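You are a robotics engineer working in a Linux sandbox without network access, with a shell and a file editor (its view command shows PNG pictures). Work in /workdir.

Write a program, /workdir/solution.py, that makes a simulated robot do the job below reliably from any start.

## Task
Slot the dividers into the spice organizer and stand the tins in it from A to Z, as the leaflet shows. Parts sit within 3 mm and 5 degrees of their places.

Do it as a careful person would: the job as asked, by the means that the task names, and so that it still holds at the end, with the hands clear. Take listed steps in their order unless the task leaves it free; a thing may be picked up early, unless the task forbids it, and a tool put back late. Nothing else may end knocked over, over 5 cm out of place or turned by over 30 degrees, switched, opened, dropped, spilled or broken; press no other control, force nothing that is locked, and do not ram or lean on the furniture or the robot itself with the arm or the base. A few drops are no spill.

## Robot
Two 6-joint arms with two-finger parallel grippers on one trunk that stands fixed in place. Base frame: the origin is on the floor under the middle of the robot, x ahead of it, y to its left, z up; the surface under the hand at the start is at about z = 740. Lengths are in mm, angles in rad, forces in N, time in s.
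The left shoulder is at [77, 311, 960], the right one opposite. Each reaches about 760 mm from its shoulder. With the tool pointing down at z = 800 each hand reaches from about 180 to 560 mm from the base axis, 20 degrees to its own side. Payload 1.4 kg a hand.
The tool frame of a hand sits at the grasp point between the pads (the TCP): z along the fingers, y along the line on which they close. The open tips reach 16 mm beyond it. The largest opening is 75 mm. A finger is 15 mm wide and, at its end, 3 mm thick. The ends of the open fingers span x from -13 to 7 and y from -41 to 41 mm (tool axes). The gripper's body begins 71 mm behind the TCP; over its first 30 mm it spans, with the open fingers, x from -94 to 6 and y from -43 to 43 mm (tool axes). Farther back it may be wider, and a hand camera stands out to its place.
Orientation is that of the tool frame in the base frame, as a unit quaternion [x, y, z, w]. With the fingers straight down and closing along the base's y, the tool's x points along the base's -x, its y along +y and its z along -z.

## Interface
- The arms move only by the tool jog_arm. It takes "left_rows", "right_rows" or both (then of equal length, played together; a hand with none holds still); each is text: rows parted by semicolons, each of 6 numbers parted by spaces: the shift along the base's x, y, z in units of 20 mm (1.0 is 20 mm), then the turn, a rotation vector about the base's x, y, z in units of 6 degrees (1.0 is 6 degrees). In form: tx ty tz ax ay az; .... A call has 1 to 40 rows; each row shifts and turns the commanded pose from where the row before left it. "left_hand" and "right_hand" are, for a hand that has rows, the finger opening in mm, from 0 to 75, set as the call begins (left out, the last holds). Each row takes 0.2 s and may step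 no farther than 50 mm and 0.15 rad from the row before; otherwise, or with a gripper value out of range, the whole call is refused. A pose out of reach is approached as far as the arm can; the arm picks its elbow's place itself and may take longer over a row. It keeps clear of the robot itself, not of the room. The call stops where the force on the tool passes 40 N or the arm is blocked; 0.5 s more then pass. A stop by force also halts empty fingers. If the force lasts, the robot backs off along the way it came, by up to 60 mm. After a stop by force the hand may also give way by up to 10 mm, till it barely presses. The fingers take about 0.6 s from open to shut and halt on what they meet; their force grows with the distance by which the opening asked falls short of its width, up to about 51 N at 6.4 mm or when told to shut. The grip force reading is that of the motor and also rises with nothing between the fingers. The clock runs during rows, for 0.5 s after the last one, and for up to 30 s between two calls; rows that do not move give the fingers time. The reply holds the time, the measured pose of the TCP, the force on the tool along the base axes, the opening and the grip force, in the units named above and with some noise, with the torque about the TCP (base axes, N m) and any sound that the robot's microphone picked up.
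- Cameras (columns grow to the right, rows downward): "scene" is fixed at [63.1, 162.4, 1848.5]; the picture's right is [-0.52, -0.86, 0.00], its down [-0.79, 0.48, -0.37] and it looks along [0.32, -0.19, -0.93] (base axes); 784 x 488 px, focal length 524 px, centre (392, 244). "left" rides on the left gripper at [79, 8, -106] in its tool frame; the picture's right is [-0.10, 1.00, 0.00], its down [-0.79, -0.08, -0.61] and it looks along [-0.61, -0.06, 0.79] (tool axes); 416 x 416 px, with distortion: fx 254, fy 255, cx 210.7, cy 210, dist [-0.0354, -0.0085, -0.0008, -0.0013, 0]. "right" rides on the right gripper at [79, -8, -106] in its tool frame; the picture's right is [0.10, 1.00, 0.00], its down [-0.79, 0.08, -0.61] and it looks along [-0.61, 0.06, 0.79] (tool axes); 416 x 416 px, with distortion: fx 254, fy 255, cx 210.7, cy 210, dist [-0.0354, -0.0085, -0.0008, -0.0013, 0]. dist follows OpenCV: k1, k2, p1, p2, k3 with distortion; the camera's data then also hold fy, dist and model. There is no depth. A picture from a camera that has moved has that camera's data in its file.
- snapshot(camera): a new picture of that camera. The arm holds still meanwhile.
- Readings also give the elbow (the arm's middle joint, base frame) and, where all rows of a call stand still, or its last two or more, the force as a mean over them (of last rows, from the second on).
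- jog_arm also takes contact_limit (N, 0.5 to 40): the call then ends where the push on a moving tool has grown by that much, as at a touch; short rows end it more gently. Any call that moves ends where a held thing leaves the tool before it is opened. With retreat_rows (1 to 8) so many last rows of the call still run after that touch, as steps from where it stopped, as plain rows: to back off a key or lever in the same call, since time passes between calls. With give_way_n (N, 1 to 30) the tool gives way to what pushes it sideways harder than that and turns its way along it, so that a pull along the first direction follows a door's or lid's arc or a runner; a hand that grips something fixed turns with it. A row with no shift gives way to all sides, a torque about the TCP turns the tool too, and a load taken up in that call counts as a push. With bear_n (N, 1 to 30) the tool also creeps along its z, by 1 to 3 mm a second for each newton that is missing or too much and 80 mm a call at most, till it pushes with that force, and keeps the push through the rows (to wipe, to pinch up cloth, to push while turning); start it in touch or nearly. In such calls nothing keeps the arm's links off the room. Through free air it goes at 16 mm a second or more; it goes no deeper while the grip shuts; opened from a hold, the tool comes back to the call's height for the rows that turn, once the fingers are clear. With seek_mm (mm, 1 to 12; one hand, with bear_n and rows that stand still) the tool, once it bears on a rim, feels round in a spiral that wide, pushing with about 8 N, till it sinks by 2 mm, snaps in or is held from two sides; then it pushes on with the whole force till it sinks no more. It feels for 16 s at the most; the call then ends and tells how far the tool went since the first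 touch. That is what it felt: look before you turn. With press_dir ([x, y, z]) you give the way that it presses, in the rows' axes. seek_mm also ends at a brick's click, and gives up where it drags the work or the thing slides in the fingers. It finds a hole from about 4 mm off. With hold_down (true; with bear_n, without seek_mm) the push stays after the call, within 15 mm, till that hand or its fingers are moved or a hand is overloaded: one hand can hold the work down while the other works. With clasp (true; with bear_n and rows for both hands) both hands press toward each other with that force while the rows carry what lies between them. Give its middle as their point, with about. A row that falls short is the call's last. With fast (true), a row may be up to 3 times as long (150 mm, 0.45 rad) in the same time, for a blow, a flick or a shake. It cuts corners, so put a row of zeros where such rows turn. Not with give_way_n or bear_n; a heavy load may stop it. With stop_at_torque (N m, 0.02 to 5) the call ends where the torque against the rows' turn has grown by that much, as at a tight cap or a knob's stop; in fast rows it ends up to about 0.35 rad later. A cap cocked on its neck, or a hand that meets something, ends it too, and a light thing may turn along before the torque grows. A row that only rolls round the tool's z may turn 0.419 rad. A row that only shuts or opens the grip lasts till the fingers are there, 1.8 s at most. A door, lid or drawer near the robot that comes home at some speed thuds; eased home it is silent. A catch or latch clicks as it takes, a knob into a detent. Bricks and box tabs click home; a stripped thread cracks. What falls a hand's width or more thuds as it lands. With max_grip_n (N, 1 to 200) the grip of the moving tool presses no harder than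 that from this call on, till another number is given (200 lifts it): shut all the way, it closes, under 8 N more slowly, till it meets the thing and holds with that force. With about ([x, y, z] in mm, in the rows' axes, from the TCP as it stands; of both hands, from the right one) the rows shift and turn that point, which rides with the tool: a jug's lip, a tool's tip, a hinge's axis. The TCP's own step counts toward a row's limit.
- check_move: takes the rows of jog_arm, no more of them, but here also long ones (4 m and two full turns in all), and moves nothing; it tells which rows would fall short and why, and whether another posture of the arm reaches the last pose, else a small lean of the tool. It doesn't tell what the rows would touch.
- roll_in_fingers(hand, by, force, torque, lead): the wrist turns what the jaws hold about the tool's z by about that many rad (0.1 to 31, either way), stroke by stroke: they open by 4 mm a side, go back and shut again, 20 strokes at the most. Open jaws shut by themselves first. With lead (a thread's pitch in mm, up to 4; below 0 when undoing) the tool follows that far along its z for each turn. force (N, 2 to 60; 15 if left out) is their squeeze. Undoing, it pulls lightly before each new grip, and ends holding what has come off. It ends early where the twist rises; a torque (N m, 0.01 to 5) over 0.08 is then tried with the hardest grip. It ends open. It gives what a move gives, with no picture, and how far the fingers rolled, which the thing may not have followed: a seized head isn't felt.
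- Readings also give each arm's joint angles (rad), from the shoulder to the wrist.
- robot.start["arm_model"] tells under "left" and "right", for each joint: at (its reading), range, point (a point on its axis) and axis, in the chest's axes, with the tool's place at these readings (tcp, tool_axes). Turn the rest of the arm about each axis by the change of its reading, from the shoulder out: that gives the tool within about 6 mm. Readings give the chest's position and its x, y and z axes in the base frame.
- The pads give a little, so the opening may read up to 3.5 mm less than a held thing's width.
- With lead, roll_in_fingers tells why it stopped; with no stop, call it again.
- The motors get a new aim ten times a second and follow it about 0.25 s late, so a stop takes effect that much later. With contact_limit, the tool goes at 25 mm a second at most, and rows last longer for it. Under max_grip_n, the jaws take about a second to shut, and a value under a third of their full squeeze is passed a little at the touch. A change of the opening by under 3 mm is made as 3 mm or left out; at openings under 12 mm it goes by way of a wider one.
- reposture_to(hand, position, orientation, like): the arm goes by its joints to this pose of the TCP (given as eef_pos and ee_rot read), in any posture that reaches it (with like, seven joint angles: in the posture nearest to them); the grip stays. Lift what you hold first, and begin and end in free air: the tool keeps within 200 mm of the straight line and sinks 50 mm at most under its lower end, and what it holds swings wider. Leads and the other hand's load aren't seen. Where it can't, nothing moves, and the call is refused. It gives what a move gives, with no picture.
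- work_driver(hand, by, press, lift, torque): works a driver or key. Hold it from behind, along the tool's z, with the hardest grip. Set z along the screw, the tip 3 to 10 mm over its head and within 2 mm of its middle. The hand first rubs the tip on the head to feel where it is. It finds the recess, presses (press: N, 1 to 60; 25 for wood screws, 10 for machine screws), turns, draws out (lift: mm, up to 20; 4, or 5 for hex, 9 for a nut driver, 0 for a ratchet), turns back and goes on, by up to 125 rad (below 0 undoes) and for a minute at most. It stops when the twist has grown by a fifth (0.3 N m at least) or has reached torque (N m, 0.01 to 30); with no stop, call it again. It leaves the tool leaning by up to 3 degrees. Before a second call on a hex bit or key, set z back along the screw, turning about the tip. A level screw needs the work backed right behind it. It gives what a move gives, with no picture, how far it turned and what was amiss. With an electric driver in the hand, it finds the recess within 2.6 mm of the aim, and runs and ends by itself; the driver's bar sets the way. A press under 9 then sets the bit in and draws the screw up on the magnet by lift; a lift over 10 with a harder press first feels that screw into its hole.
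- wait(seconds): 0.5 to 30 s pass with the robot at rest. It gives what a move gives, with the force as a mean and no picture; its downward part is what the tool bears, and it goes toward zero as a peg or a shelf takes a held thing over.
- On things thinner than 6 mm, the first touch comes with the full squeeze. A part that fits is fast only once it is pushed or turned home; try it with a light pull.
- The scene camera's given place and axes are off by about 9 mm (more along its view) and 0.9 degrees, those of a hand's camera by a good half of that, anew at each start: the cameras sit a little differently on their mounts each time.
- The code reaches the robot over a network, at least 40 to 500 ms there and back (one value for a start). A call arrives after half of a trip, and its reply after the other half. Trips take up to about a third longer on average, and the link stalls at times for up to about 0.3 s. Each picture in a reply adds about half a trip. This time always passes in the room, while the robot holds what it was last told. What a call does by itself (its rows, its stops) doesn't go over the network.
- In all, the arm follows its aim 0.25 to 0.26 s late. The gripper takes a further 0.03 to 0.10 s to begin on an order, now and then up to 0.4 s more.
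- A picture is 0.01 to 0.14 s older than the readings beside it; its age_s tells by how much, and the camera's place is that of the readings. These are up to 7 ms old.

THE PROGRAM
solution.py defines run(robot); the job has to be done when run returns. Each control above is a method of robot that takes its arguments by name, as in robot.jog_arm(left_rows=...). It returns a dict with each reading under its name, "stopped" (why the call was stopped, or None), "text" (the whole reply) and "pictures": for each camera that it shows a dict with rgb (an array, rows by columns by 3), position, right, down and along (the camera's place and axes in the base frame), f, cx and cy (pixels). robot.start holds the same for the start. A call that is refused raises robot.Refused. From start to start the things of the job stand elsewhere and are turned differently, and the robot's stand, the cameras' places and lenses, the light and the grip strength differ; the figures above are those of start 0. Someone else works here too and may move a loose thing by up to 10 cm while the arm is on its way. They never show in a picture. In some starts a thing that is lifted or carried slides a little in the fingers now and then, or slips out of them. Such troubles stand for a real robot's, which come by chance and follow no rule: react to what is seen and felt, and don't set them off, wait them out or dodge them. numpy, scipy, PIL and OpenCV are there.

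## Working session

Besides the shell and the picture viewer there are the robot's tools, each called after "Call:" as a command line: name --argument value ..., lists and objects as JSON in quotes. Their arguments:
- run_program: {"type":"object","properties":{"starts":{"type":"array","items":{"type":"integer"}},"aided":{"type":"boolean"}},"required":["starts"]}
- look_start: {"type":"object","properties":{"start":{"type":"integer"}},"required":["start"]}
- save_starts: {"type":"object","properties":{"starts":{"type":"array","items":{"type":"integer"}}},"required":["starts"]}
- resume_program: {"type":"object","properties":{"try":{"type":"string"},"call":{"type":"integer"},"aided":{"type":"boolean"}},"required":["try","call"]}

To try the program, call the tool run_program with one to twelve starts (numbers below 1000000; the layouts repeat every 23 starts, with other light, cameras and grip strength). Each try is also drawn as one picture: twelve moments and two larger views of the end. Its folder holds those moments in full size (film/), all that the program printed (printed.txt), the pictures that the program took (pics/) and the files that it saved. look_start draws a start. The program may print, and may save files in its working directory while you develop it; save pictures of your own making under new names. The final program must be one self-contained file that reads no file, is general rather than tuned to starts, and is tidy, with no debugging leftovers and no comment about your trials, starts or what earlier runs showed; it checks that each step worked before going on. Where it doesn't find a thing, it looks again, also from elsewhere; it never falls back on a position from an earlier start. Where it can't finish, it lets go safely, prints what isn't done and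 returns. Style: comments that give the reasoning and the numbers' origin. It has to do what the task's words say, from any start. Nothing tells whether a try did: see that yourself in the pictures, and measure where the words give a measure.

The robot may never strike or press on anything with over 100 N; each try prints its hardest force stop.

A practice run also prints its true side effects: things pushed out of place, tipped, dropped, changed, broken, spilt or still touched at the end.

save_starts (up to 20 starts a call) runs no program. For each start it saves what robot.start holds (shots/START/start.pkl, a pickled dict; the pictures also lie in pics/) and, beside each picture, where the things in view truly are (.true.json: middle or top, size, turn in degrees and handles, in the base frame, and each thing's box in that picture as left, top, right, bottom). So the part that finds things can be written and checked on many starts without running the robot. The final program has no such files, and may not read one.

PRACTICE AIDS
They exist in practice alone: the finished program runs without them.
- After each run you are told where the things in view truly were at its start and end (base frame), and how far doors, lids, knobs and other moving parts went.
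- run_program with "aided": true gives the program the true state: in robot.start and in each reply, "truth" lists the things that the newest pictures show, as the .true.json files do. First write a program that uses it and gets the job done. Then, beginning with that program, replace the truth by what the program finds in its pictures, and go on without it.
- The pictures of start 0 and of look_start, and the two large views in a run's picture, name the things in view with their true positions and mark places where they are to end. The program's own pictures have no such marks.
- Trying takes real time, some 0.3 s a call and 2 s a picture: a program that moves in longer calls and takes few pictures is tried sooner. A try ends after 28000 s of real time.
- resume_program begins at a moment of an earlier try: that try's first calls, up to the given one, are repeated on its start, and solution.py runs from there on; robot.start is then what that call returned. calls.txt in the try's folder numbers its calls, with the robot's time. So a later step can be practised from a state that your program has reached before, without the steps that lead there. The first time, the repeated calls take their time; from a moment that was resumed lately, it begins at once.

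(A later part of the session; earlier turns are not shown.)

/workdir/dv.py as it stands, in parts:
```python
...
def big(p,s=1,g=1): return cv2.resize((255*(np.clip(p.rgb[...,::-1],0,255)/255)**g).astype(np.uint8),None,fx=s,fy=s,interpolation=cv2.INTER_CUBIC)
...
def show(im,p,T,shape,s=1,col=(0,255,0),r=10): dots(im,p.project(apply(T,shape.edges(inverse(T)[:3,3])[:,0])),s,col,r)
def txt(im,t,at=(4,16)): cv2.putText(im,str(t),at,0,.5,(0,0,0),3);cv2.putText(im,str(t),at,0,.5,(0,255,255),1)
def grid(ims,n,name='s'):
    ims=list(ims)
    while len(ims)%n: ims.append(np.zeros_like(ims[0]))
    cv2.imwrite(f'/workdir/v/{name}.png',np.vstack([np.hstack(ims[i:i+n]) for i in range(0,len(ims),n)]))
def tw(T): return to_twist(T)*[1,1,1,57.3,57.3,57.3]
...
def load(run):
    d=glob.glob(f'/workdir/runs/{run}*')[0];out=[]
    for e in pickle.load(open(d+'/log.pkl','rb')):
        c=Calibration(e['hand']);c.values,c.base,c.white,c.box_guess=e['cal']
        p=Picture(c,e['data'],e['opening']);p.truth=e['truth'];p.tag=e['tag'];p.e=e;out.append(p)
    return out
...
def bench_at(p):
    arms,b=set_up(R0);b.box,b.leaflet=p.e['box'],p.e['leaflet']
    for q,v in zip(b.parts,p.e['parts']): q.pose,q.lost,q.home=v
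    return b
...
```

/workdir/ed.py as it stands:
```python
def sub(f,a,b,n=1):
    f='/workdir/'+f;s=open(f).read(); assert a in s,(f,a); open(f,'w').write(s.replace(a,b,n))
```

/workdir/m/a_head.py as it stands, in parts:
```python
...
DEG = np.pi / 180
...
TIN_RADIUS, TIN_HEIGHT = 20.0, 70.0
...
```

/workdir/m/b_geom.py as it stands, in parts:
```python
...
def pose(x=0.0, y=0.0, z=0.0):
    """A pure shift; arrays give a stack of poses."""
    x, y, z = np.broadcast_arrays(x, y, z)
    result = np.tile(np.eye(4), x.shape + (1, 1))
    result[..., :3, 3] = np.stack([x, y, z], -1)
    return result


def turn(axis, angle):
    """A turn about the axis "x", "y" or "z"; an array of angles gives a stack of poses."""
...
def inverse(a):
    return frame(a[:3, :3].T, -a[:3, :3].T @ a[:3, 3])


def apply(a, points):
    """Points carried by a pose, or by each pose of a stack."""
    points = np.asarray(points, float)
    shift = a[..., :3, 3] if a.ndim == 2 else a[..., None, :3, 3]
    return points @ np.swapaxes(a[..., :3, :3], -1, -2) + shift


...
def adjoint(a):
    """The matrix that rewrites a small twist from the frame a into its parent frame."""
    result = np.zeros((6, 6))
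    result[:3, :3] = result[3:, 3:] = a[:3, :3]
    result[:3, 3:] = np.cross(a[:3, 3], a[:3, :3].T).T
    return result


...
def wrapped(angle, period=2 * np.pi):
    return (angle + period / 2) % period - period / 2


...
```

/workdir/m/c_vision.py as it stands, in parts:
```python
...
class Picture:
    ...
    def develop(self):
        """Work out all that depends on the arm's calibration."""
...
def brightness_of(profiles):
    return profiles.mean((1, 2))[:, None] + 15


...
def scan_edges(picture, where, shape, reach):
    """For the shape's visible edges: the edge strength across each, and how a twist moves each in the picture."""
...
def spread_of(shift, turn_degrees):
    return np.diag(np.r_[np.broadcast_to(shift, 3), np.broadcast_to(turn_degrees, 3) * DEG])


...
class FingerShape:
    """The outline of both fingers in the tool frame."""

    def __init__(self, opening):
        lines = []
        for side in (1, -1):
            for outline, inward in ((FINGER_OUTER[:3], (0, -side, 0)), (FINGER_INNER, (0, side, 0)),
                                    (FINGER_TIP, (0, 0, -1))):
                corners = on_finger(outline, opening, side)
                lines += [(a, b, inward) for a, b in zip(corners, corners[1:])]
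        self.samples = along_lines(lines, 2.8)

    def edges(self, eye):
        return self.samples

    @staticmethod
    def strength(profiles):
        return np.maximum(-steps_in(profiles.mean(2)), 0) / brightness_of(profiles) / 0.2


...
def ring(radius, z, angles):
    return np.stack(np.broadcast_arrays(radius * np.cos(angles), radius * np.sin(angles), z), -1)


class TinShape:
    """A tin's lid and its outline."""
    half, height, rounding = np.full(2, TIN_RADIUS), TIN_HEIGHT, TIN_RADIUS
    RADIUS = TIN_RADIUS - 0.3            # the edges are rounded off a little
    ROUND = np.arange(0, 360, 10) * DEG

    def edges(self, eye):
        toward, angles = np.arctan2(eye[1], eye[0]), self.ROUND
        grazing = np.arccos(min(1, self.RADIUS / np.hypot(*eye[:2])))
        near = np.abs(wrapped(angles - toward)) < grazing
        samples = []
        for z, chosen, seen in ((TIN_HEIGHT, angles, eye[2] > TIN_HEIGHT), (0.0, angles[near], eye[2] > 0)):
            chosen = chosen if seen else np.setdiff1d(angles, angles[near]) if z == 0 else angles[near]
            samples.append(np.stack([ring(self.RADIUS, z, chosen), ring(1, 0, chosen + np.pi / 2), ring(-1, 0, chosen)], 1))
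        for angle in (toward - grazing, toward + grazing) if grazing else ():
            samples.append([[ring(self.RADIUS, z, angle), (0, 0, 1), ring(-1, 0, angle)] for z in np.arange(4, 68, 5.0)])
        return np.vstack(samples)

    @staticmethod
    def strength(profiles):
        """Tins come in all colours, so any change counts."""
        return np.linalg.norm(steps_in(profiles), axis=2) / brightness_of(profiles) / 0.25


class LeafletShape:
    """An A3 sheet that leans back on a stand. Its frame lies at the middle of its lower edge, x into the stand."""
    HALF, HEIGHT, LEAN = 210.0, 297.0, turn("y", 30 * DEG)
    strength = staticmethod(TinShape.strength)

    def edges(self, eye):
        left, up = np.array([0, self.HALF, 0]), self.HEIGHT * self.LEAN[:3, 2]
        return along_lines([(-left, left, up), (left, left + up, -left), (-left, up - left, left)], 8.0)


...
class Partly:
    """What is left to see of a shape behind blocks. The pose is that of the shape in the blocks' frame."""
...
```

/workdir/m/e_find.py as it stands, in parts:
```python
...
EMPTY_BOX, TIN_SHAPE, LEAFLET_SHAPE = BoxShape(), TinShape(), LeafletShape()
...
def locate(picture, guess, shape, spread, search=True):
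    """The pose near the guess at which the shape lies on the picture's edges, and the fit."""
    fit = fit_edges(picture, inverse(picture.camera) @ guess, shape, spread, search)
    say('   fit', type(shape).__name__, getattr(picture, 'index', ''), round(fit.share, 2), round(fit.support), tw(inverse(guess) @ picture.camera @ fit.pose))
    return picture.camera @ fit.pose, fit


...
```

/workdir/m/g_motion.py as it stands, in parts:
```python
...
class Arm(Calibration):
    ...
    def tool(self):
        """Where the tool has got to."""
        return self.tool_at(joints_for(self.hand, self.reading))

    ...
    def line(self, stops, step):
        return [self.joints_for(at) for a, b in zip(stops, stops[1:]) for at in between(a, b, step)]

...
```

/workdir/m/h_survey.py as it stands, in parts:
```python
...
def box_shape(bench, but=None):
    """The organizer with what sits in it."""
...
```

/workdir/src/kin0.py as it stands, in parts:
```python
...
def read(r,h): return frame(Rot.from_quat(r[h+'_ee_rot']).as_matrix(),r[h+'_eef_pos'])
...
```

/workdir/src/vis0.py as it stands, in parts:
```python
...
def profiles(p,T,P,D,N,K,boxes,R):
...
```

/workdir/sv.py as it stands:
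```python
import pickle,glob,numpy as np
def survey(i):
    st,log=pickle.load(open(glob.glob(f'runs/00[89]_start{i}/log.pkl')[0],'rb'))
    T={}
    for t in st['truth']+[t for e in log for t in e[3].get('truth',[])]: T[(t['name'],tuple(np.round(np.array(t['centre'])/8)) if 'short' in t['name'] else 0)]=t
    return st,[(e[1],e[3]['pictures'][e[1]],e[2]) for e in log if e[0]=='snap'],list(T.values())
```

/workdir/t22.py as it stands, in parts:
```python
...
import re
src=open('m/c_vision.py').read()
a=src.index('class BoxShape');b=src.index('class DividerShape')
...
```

View /workdir/v/s.png

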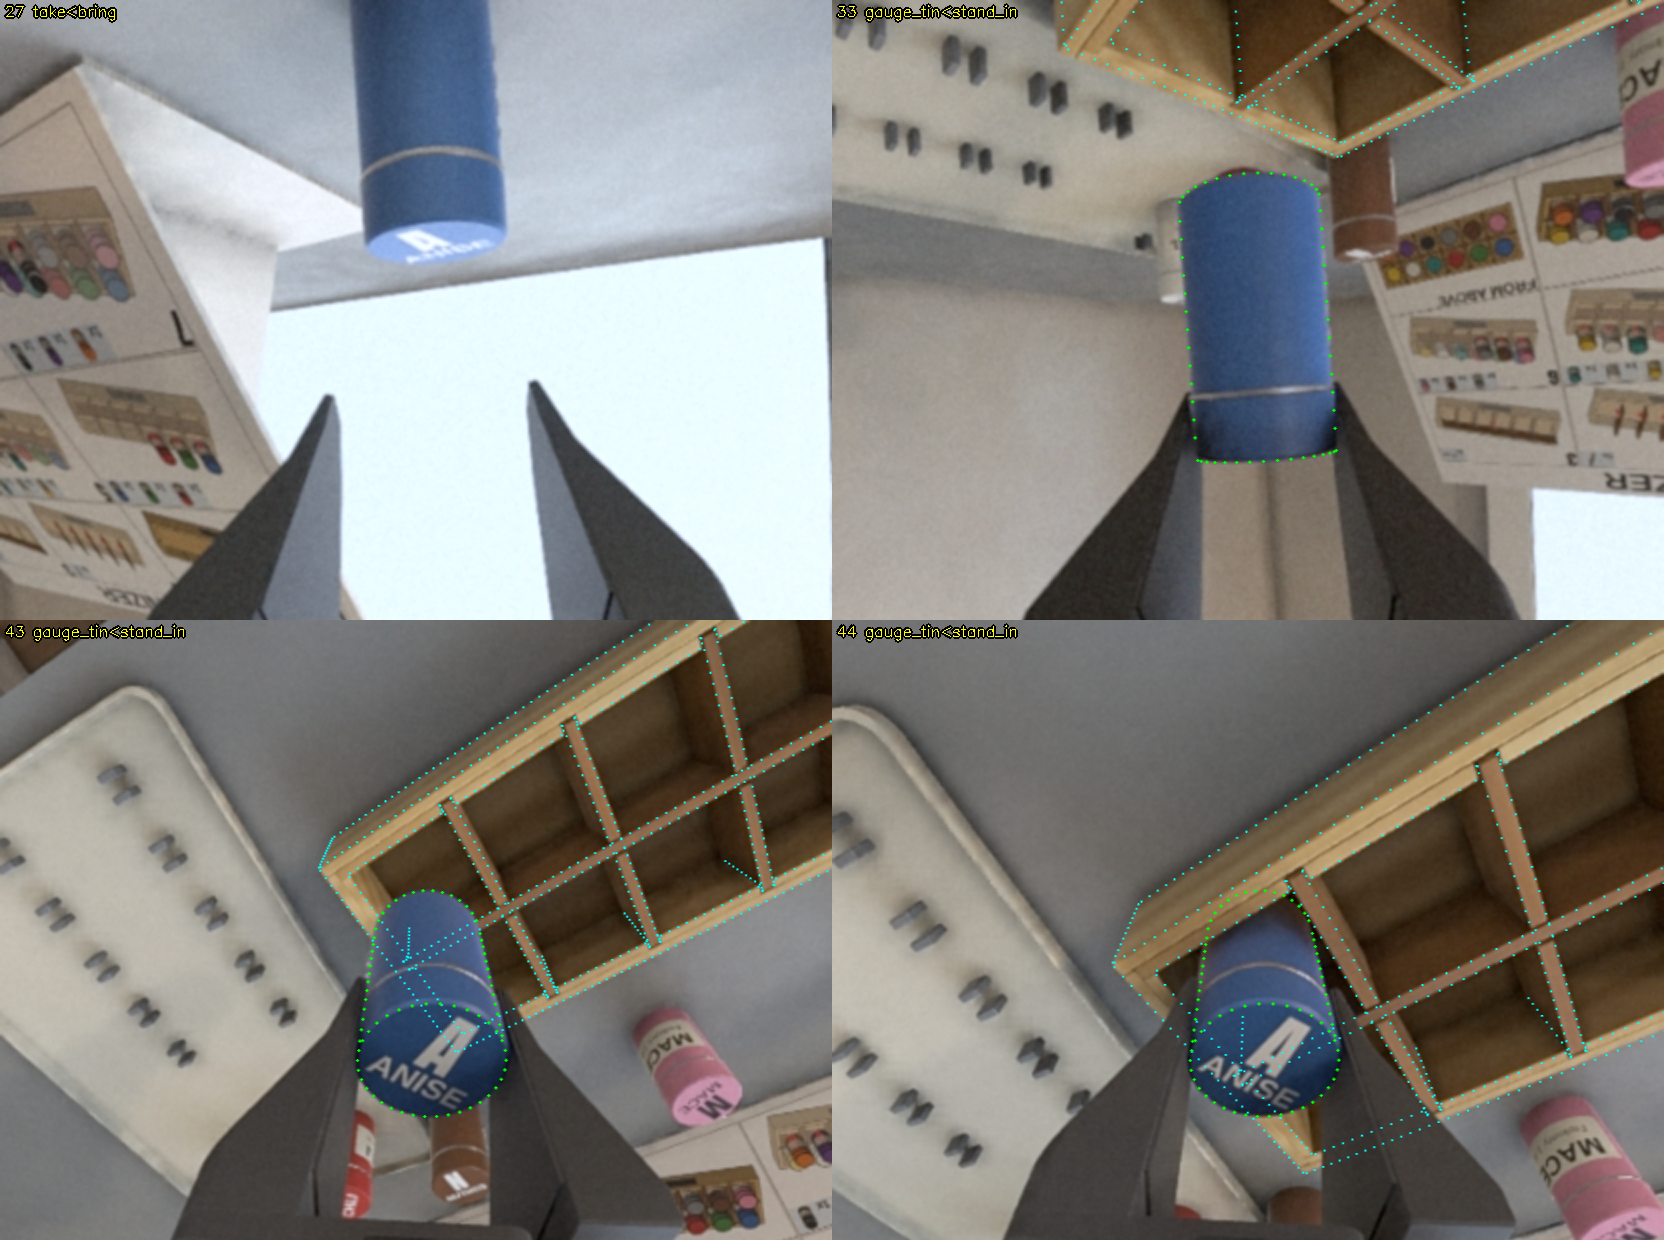

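```bash
cd /workdir && cat > t45.py <<'E'
from dv import *
P=load('031');O=pose(408.3,-142.6,740)@turn('z',98.65*DEG)
for k in range(33,70):
    p=P[k];e=p.e;b=bench_at(p);t=[t for t in p.truth if 'anise' in t['name']]
    if not t: continue
    t=t[0];tr=apply(inverse(O),t['centre'])-[-137.5,27.5,43.8]
    box,fit=locate(p,b.box,box_shape(b),spread_of((3,3,3),(1,1,1)))
    if e['part']: T=p.tool@P[k+1].e['held']
    else: T=box@pose(-137.5,27.5,8.8)
    T2,f2=locate(p,T@turn('z',0.),Partly(TIN_SHAPE,box_shape(b,but=b.parts[6]).blocks,inverse(box)@T),spread_of((4,4,4 if e['part'] else .1),(1,2,.01) if e['part'] else .01))
    est=apply(inverse(box)@T2,[0,0,35])-[-137.5,27.5,43.8]
    print(k,p.tag[:9],'true',tr.round(1),'est',est.round(1),'err',(est-tr).round(1),'tilt',((inverse(box)@T2)[:2,2]/DEG).round(1),'boxtw',tw(inverse(b.box)@box)[2:5].round(1))
print(t)
E
python3 t45.py
```

```text
33 gauge_tin true [ 3.6 -0.8 89.2] est [ 1.8 -1.8 89.1] err [-1.8 -1.  -0.1] tilt [1.1 1.4] boxtw [0.1 0.5 0. ]
34 gauge_tin true [2.1 2.5 8.2] est [0.7 1.2 8.6] err [-1.3 -1.3  0.4] tilt [-0.7 -0.4] boxtw [ 0.   0.2 -0. ]
35 stand_in< true [-2.2  1.1  0.2] est [-2.5  0.4  0. ] err [-0.3 -0.7 -0.2] tilt [-0. -0.] boxtw [ 1.1  0.5 -0.1]
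36 take<brin true [-2.2  1.1  0.2] est [-2.1  1.3  0. ] err [ 0.1  0.2 -0.2] tilt [-0.  0.] boxtw [-1.   0.5  0.4]
37 take<brin true [-2.2  1.1  0.2] est [-2.1  1.7 -0. ] err [ 0.1  0.6 -0.2] tilt [0. 0.] boxtw [-0.6  0.5  0.3]
38 gauge_tin true [ 1.5  5.6 94.2] est [ 0.3  3.2 91.3] err [-1.2 -2.4 -2.9] tilt [-0.3 -1.1] boxtw [-0.9  0.4  0.5]
39 gauge_tin true [ 0.9  1.7 11.2] est [1.4 2.7 2.1] err [ 0.5  1.  -9.1] tilt [1.9 2.8] boxtw [-1.   0.4  0.5]
40 stand_in< true [1.2 3.6 0.2] est [1.8 4.1 0. ] err [ 0.6  0.4 -0.2] tilt [0. 0.] boxtw [-0.7  0.4  0.4]
41 take<brin true [1.2 3.6 0.2] est [1.6 3.8 0. ] err [ 0.4  0.1 -0.2] tilt [0. 0.] boxtw [-1.   0.4  0.4]
42 take<brin true [1.2 3.6 0.2] est [ 1.7  4.3 -0. ] err [ 0.4  0.7 -0.2] tilt [0. 0.] boxtw [-0.7  0.4  0.4]
43 gauge_tin true [ 0.2  3.8 95.2] est [-0.6  1.1 92.2] err [-0.8 -2.7 -3. ] tilt [-0.7 -0.8] boxtw [-1.1  0.4  0.5]
44 gauge_tin true [ 1.2  3.6 10.2] est [-0.2  1.4  6.7] err [-1.5 -2.3 -3.5] tilt [-0.  -0.2] boxtw [-1.4  0.4  0.5]
45 stand_in< true [2.4 4.5 0.2] est [2.1 5.1 0. ] err [-0.3  0.6 -0.2] tilt [0. 0.] boxtw [-0.8  0.5  0.4]
46 take<brin true [2.4 4.5 0.2] est [2. 5. 0.] err [-0.4  0.5 -0.2] tilt [0. 0.] boxtw [-0.8  0.4  0.4]
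47 take<brin true [2.4 4.5 0.2] est [2.  5.4 0. ] err [-0.4  0.9 -0.2] tilt [0. 0.] boxtw [-0.8  0.4  0.3]
48 gauge_tin true [ 1.2  3.6 94.2] est [ 0.2  1.1 91.4] err [-1.1 -2.6 -2.8] tilt [ 0.1 -1.5] boxtw [-0.9  0.5  0.5]
49 gauge_tin true [ 0.4  4.8 12.2] est [-1.1  0.5  7. ] err [-1.4 -4.3 -5.2] tilt [ 0.3 -0.5] boxtw [-1.2  0.5  0.5]
50 stand_in< true [1.5 5.6 0.2] est [1.5 5.9 0. ] err [-0.   0.3 -0.2] tilt [0. 0.] boxtw [-1.1  0.4  0.4]
51 take<brin true [1.5 5.6 0.2] est [1.4 5.7 0. ] err [-0.1  0.1 -0.2] tilt [0. 0.] boxtw [-0.7  0.4  0.4]
52 take<brin true [1.5 5.6 0.2] est [1.4 6.1 0. ] err [-0.1  0.5 -0.2] tilt [0. 0.] boxtw [-0.8  0.4  0.3]
53 gauge_tin true [ 0.2  3.8 95.2] est [-1.5  1.6 92.1] err [-1.7 -2.2 -3.1] tilt [-0.6 -1. ] boxtw [-0.9  0.4  0.5]
54 gauge_tin true [1.1 2.7 8.2] est [0.8 1.9 6.4] err [-0.3 -0.8 -1.8] tilt [-0.  -1.1] boxtw [-1.2  0.4  0.5]
55 stand_in< true [1.1 2.7 0.2] est [0.9 2.9 0. ] err [-0.2  0.2 -0.2] tilt [0. 0.] boxtw [-1.1  0.4  0.5]
56 take<brin true [1.1 2.7 0.2] est [0.8 2.8 0. ] err [-0.3  0.1 -0.2] tilt [0. 0.] boxtw [-0.8  0.5  0.4]
57 take<brin true [1.1 2.7 0.2] est [ 0.9  3.  -0. ] err [-0.2  0.4 -0.2] tilt [0. 0.] boxtw [-1.1  0.4  0.4]
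58 gauge_tin true [ 1.4  4.6 94.2] est [ 0.5  2.  90.9] err [-0.9 -2.7 -3.3] tilt [-0.5 -0.9] boxtw [-1.   0.5  0.5]
59 gauge_tin true [0.1 2.8 9.2] est [-1.7 -0.4  6. ] err [-1.8 -3.2 -3.2] tilt [0.2 0.1] boxtw [-1.3  0.4  0.5]
60 stand_in< true [3.1 2.4 0.2] est [3.1 2.2 0. ] err [ 0.  -0.2 -0.2] tilt [ 0. -0.] boxtw [-0.9  0.4  0.4]
61 take<brin true [3.1 2.4 0.2] est [2.8 1.9 0. ] err [-0.2 -0.5 -0.2] tilt [ 0. -0.] boxtw [-0.4  0.4  0.3]
62 take<brin true [3.1 2.4 0.2] est [ 2.7  2.4 -0. ] err [-0.4  0.  -0.2] tilt [0. 0.] boxtw [-0.5  0.5  0.3]
63 gauge_tin true [ 2.2  3.5 97.2] est [ 0.9  1.  94.1] err [-1.4 -2.5 -3.1] tilt [-0.9 -0.8] boxtw [-0.9  0.4  0.5]
64 gauge_tin true [ 0.9  1.7 10.2] est [0.1 0.3 8.5] err [-0.8 -1.4 -1.7] tilt [-0.3 -0.8] boxtw [-1.3  0.5  0.5]
65 stand_in< true [1.2 3.6 0.2] est [1.4 3.4 0. ] err [ 0.2 -0.2 -0.2] tilt [0. 0.] boxtw [-1.   0.5  0.5]
66 take<brin true [1.2 3.6 0.2] est [1.3 3.2 0. ] err [ 0.  -0.5 -0.2] tilt [ 0. -0.] boxtw [-0.8  0.5  0.4]
67 take<brin true [1.2 3.6 0.2] est [1.2 3.7 0. ] err [ 0.   0.1 -0.2] tilt [0. 0.] boxtw [-0.9  0.4  0.4]
68 view<look true [-1.5 -1.   0.2] est [-1.7 -1.5  0. ] err [-0.2 -0.5 -0.2] tilt [ 0. -0.] boxtw [-0.2  0.5  0.4]
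69 view<look true [-1.5 -1.   0.2] est [-1.7 -1.3  0. ] err [-0.3 -0.3 -0.2] tilt [ 0. -0.] boxtw [-0.5  0.1  0.3]
{'name': 'anise tin', 'centre': [403.0, -284.0, 784.0], 'size': [40.0, 40.0, 70.0], 'yaw': -42.0, 'tilt': 0, 'foot_top_z': [749.0, 819.0]}
```

```bash
cd /workdir && cat > t46.py <<'E'
from dv import *
P=load('031');O=pose(408.3,-142.6,740)@turn('z',98.65*DEG)
R={}
for k in (33,38,43,48,53,58,63,37,42,47,52,57,62):
    p=P[k];e=p.e;b=bench_at(p);t=[t for t in p.truth if 'anise' in t['name']][0]
    box,fit=locate(p,b.box,box_shape(b),spread_of((3,3,3),(1,1,1)))
    T=box@pose(*(apply(inverse(O),t['centre'])-[0,0,35.2]));p.develop()
    sh=Partly(TIN_SHAPE,box_shape(b,but=b.parts[6]).blocks,inverse(box)@T)
    T,f=locate(p,T,sh,spread_of((2,2,.05),(.5,.5,.01)))
    W=inverse(p.camera)@T;eye=inverse(W)[:3,3];S=sh.edges(eye)
    for s in S:
        class One:
            strength=staticmethod(TinShape.strength)
            def edges(self,eye): return s[None]
        o,st,m=scan_edges(p,W,One(),3)
        if len(st) and st.max()>.4:
            w=np.maximum(st[0]-.6*st.max(),0);px=(o*w).sum()/w.sum();mm=px/abs(m[0,:3]@s[2]+1e-9)
            a=abs(wrapped(np.arctan2(s[0,1],s[0,0])-np.arctan2(eye[1],eye[0])))/DEG
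            g=('lid',int(a//30)) if s[0,2]==70 else ('base',int(a//30)) if s[0,2]==0 else ('side',int(s[0,2]//18))
            R.setdefault((k==33,)+g,[]).append(px)
for g in sorted(R): print(g,len(R[g]),np.median(R[g]).round(2),np.std(R[g]).round(2))
p=P[43];im=big(p,1,.7)[130:260,170:270];p2=big(P[33],1,.7)[80:240,160:260]
cv2.imwrite('v/s.png',np.hstack([cv2.resize(im,(700,910),interpolation=cv2.INTER_CUBIC),cv2.resize(p2,(569,910),interpolation=cv2.INTER_CUBIC)]))
E
python3 t46.py
```

```text
(False, 'base', 0) 36 -0.06 0.13
(False, 'base', 1) 37 -0.03 0.5
(False, 'base', 2) 23 0.06 0.63
(False, 'lid', 0) 72 0.73 1.06
(False, 'lid', 1) 51 0.68 1.17
(False, 'lid', 2) 9 -0.29 0.75
(False, 'lid', 3) 26 0.34 0.57
(False, 'lid', 4) 60 0.13 1.01
(False, 'lid', 5) 72 0.23 0.97
(False, 'side', 0) 60 -0.04 0.87
(False, 'side', 1) 92 0.03 0.7
(False, 'side', 2) 37 0.13 0.56
(False, 'side', 3) 20 -0.46 0.39
(True, 'base', 0) 6 -1.48 1.16
(True, 'base', 1) 6 0.65 0.44
(True, 'base', 2) 4 0.69 0.34
(True, 'lid', 0) 6 0.52 0.19
(True, 'lid', 1) 4 0.52 0.2
(True, 'side', 0) 6 -0.03 0.29
(True, 'side', 1) 8 -0.2 0.26
(True, 'side', 2) 6 0.09 0.33
```

View /workdir/v/s.png

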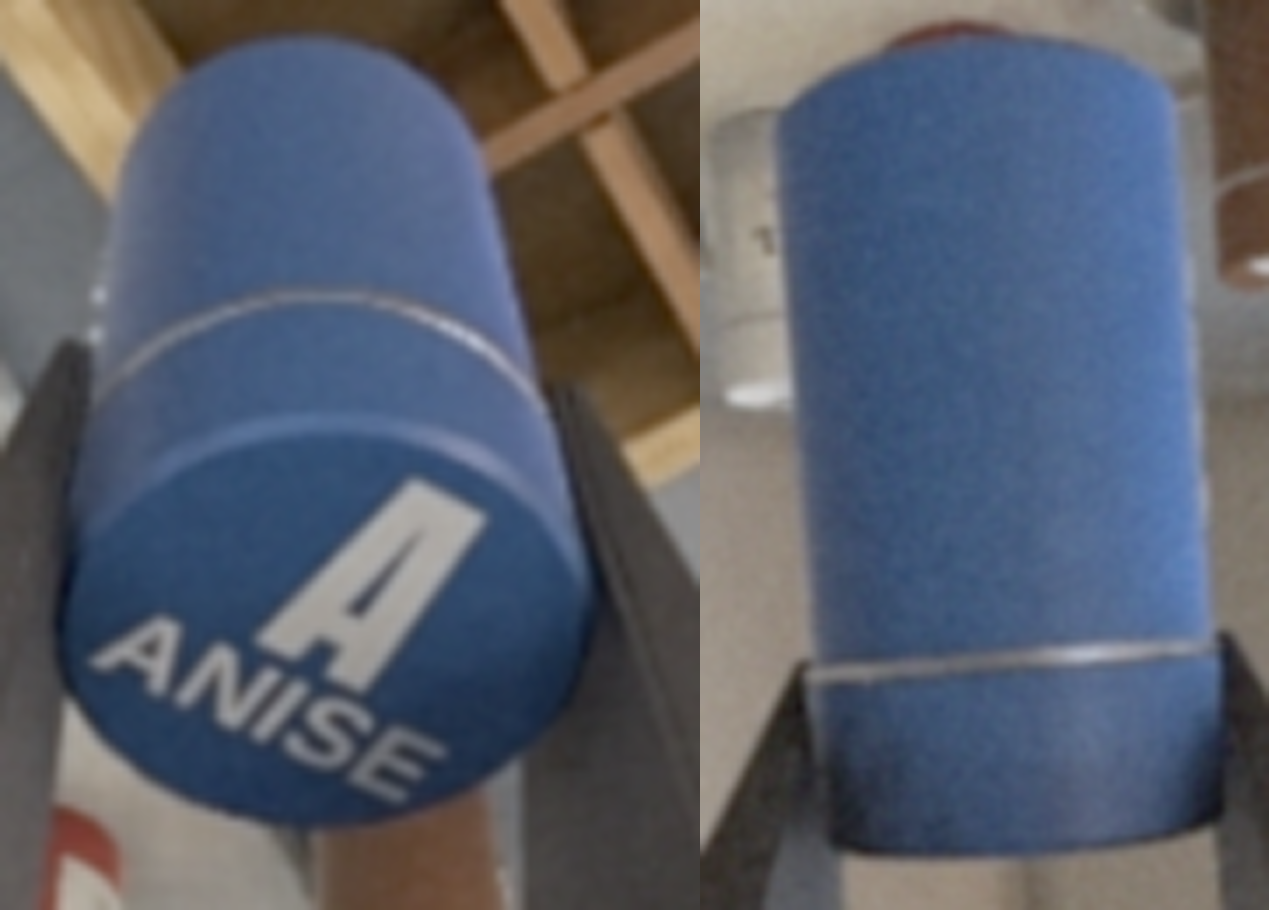

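```bash
cd /workdir && python3 - <<'E'
from ed import sub
s=open('m/c_vision.py').read()
a=s.index('class TinShape');b=s.index('    @staticmethod\n    def strength(profiles):\n        """Tins come')
s=s[:a]+'''class TinShape:
    """A tin's outline, and the rim of the end that faces the eye. Both rims are bevelled."""
    half, height, rounding = np.full(2, TIN_RADIUS), TIN_HEIGHT, TIN_RADIUS
    RADIUS, BEVEL = TIN_RADIUS - 0.2, 1.2        # as the edges appear in close pictures
    ROUND = np.arange(0, 360, 10) * DEG

    def edges(self, eye):
        toward, grazing = np.arctan2(eye[1], eye[0]), np.arccos(min(1, self.RADIUS / np.hypot(*eye[:2])))
        samples, near = [], np.abs(wrapped(self.ROUND - toward)) < grazing
        for z, up in ((TIN_HEIGHT, 1), (0.0, -1)):
            angles = self.ROUND if (eye[2] - z) * up > 0 else self.ROUND[near]
            outward, along = ring(1, 0, angles), ring(1, 0, angles + np.pi / 2)
            core = ring(self.RADIUS - self.BEVEL, z - up * self.BEVEL, angles)
            # On the outline the bevel is seen edge-on; elsewhere its middle makes the edge.
            slant, normals = (outward + [0, 0, up]) / np.sqrt(2), np.cross(along, eye - core)
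            normals /= np.linalg.norm(normals, axis=1, keepdims=True)
            fit = (normals * slant).sum(1, keepdims=True)
            normals = np.where(np.abs(fit) > np.sqrt(0.5), normals * np.sign(fit), slant)
            samples.append(np.stack([core + self.BEVEL * normals, along, -outward], 1))
        for angle in (toward - grazing, toward + grazing) if grazing else ():
            samples.append([[ring(self.RADIUS, z, angle), (0, 0, 1), ring(-1, 0, angle)] for z in np.arange(4, 68, 4.0)])
        return np.vstack(samples)

'''+s[b:]
open('m/c_vision.py','w').write(s)
E
cat > t47.py <<'E'
from dv import *
P=load('031');O=pose(408.3,-142.6,740)@turn('z',98.65*DEG);D=[]
for k in (33,38,43,48,53,58,63,34,39,44,49,54,59,64):
    p=P[k];b=bench_at(p);t=[t for t in p.truth if 'anise' in t['name']][0]
    box,fit=locate(p,b.box,box_shape(b),spread_of((3,3,3),(1,1,1)));p.develop();D.append((k,p,b,box,apply(inverse(O),t['centre']),p.tool@P[k+1].e['held']))
for R,B in ((19.8,1.2),(19.8,1.8),(19.6,1.2),(19.6,1.8),(19.9,2.4)):
    TinShape.RADIUS,TinShape.BEVEL=R,B;out=[]
    for k,p,b,box,tr,T in D:
        T2,f=locate(p,T,Partly(TIN_SHAPE,box_shape(b).blocks,inverse(box)@T),adjoint(pose(z=58))@spread_of((4,.5,4),(.5,2,.01)))
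        T2,f=locate(p,T2,Partly(TIN_SHAPE,box_shape(b).blocks,inverse(box)@T),adjoint(pose(z=58))@spread_of((4,.5,4),(.5,2,.01)),False)
        err=(box[:3,:3]@(apply(inverse(box)@T2,[0,0,35])-tr));ray=apply(T2,[0,0,35])-p.camera[:3,3]
        out.append(err@ray/np.linalg.norm(ray))
    print(R,B,np.round(out,1))
E
python3 t47.py
```

```text
19.8 1.2 [ 1.5  2.3  2.4  6.5  2.5  2.5  2.6  2.4 12.2  3.   7.1  0.8  2.7  1.9]
19.8 1.8 [ 1.   1.3  1.3  5.8  1.4  1.5  1.6  2.4 11.4  1.9  6.5  0.6  1.4  0.9]
19.6 1.2 [ 1.   1.2  1.3  5.3  1.4  1.5  1.5  1.1 10.6  2.3  5.9 -0.3  1.6  0.2]
19.6 1.8 [ 0.6  0.2  0.3  4.6  0.3  0.4  0.5  1.   9.8  1.   5.2 -0.5 13.   0.1]
19.9 2.4 [ 0.5  0.9  0.8  5.8  1.   1.   1.1  3.2 10.5  1.4  6.2  0.5  0.9  0.7]
```

```bash
cd /workdir && cat >> t47.py <<'E'
print('outline only')
class Out(TinShape):
    def edges(self,eye):
        s=TinShape.edges(self,eye);p=s[:,0];near=((eye-p)[:,:2]*-s[:,2,:2]).sum(1)>0
        return s[~((p[:,2]>68.5)&near&(eye[2]>70))]
for R,B in ((19.8,1.2),(19.8,1.8),(19.6,1.2),(19.6,1.8),(19.7,1.5)):
    TinShape.RADIUS,TinShape.BEVEL=R,B;out=[]
    for k,p,b,box,tr,T in D:
        T2,f=locate(p,T,Partly(Out(),box_shape(b).blocks,inverse(box)@T),adjoint(pose(z=58))@spread_of((4,.5,4),(.5,2,.01)))
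        T2,f=locate(p,T2,Partly(Out(),box_shape(b).blocks,inverse(box)@T),adjoint(pose(z=58))@spread_of((4,.5,4),(.5,2,.01)),False)
        err=(box[:3,:3]@(apply(inverse(box)@T2,[0,0,35])-tr));ray=apply(T2,[0,0,35])-p.camera[:3,3]
        out.append(err@ray/np.linalg.norm(ray))
    print(R,B,np.round(out,1))
E
sed -i 's/^for R,B in ((19.8,1.2),(19.8,1.8),(19.6,1.2),(19.6,1.8),(19.9,2.4)):/for R,B in ():/' t47.py; python3 t47.py
```

```text
outline only
19.8 1.2 [ 1.5  1.   2.1  6.4  1.6  1.8  1.9  2.4  7.5  9.9  7.   1.  14.6 10.1]
19.8 1.8 [ 1.   0.7  1.6  5.9  1.2  1.4  1.4  2.4  8.4  9.6 16.   0.7 14.2  9.7]
19.6 1.2 [ 1.   6.1  1.2  5.5  0.5  0.7  0.8  1.1  6.1  8.9  5.9 -0.1 13.2  8.7]
19.6 1.8 [ 0.6  9.   0.8  4.8  0.1  0.3  0.5  1.   7.6  8.7 14.9 -0.4 13.1  8.5]
19.7 1.5 [ 1.1  0.5  1.5  5.6  0.8  1.   1.2  1.7  6.7  9.1 15.8  0.3 13.8  9.2]
```

```bash
cd /workdir && python3 - <<'E'
from ed import sub
sub('m/c_vision.py','TIN_RADIUS - 0.2, 1.2 ','TIN_RADIUS - 0.35, 1.7')
E
cat > t48.py <<'E'
from dv import *
P=load('031');O=pose(408.3,-142.6,740)@turn('z',98.65*DEG);ims=[]
for k in (48,39,49,59):
    p=P[k];b=bench_at(p);t=[t for t in p.truth if 'anise' in t['name']][0]
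    box,fit=locate(p,b.box,box_shape(b),spread_of((3,3,3),(1,1,1)));p.develop();T=p.tool@P[k+1].e['held'];sh=Partly(TIN_SHAPE,box_shape(b).blocks,inverse(box)@T)
    T2,f=locate(p,T,sh,adjoint(pose(z=58))@spread_of((4,.5,4),(.5,2,.01)))
    T3=pose(*(apply(box@inverse(O),t['centre'])-apply(T,[0,0,35])))@T
    T4,f4=locate(p,T3,sh,adjoint(pose(z=58))@spread_of((1,.5,1),(.5,1,.01)),False)
    im=big(p,4,.7);im[cv2.resize(p.covered,None,fx=4,fy=4)>0,0]=150;show(im,p,f.pose,sh,4,(0,0,255),30);show(im,p,f4.pose,sh,4,r=30);im=im[480:1120,640:1060].copy();txt(im,f'{k} {f.share:.2f} {f4.share:.2f}');ims.append(im)
grid(ims,4)
E
python3 t48.py
```

```text
(no output)
```

View /workdir/v/s.png

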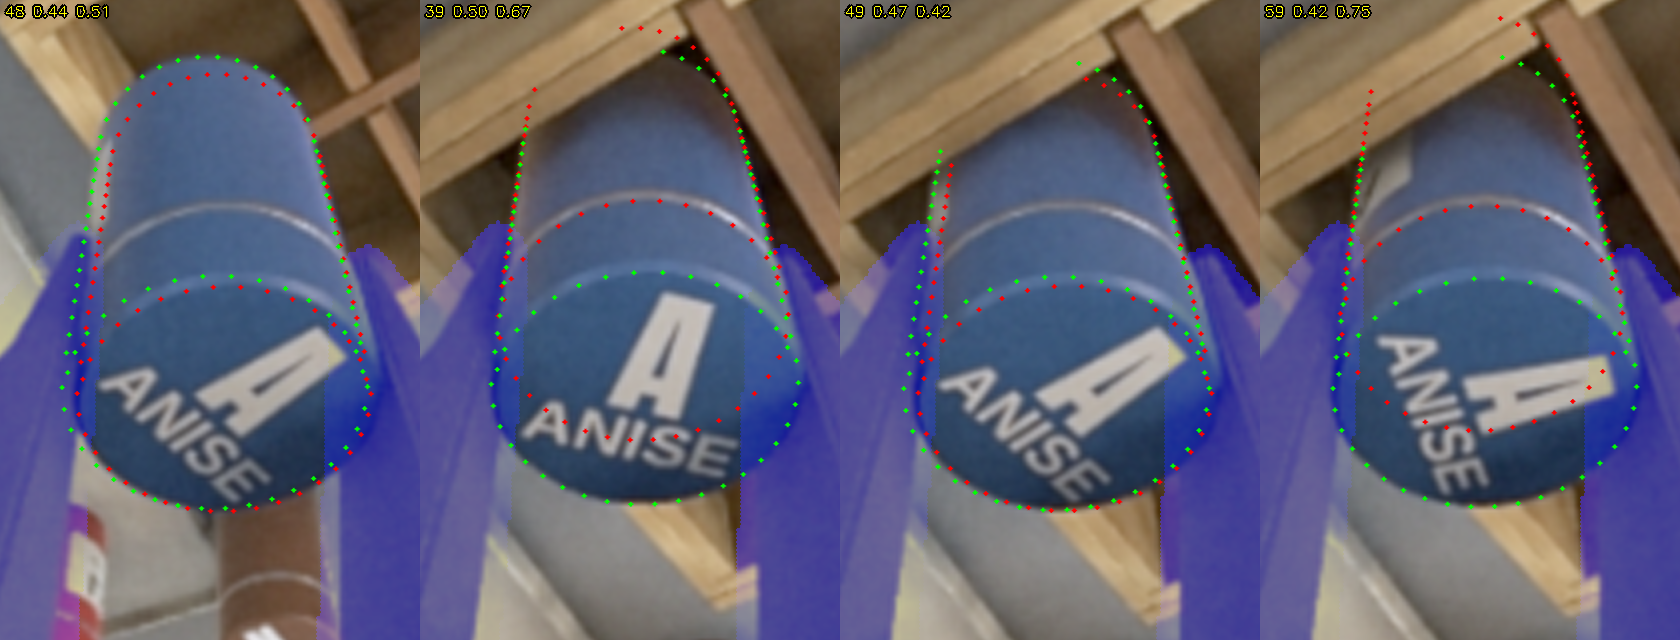

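```bash
cd /workdir && python3 - <<'E'
from ed import sub
sub('m/c_vision.py','class LeafletShape:','''class NearTinShape(TinShape):
    """From near by the bright seam under the lid shows too, and would otherwise be taken for the lid's rim."""
    SEAM = 53.0

    def edges(self, eye):
        angles = np.arctan2(eye[1], eye[0]) + np.linspace(-60, 60, 17) * DEG
        seam = np.stack([ring(TIN_RADIUS, self.SEAM, angles), ring(1, 0, angles + np.pi / 2), ring(0, 1, angles)], 1)
        return np.vstack([super().edges(eye), seam])

    @staticmethod
    def strength(profiles):
        """Highest on a step, and on the middle of a thin line."""
        lines = np.linalg.norm(2 * profiles[:, 2:-2] - profiles[:, 4:] - profiles[:, :-4], axis=2)
        return np.hypot(TinShape.strength(profiles), 1.3 * lines / brightness_of(profiles) / 0.25)


class LeafletShape:''')
E
cat > t47.py <<'E'
from dv import *
P=load('031');O=pose(408.3,-142.6,740)@turn('z',98.65*DEG);D=[]
for k in (33,38,43,48,53,58,63,34,39,44,49,54,59,64):
    p=P[k];b=bench_at(p);t=[t for t in p.truth if 'anise' in t['name']][0]
    box,fit=locate(p,b.box,box_shape(b),spread_of((3,3,3),(1,1,1)));p.develop();D.append((k,p,b,box,apply(inverse(O),t['centre']),p.tool@P[k+1].e['held']))
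for S in (51,52,53,54,55,56):
    NearTinShape.SEAM=S;out=[];sh=[]
    for k,p,b,box,tr,T in D:
        T2,f=locate(p,T,Partly(NearTinShape(),box_shape(b).blocks,inverse(box)@T),adjoint(pose(z=58))@spread_of((4,.5,4),(.5,2,.01)))
        err=(box[:3,:3]@(apply(inverse(box)@T2,[0,0,35])-tr));ray=apply(T2,[0,0,35])-p.camera[:3,3]
        out.append(err@ray/np.linalg.norm(ray));sh.append(f.share)
    print(S,np.round(out,1),np.mean(sh).round(2),round(sh[0],2))
E
python3 t47.py
```

```text
51 [0.9 2.2 2.3 4.7 1.1 2.5 2.5 6.4 0.9 3.2 4.6 0.7 2.5 2.8] 0.6 0.53
52 [1.1 1.2 1.3 3.3 1.3 1.4 1.6 1.9 1.4 2.2 3.7 1.2 1.5 1.8] 0.68 0.7
53 [ 1.1  0.5  0.7  2.   0.9  0.8  1.   2.7  0.   1.   2.9 -0.3  0.7  0.2] 0.69 0.62
54 [ 0.6 -0.1  0.8  1.6  1.1  1.   1.1  0.4 -0.4 -1.1  2.  -0.9  1.  -0.5] 0.64 0.65
55 [ 2.5 -1.1 -1.1  0.5  0.4  0.7  1.1  1.4 -0.2  0.4  1.2 -0.8 -1.3 -0.4] 0.63 0.56
56 [ 2.7 -1.7  0.9 -0.4  1.   1.  -1.1  2.2  0.6 -1.4 -1.3 -3.  -1.2 -1.7] 0.59 0.39
```

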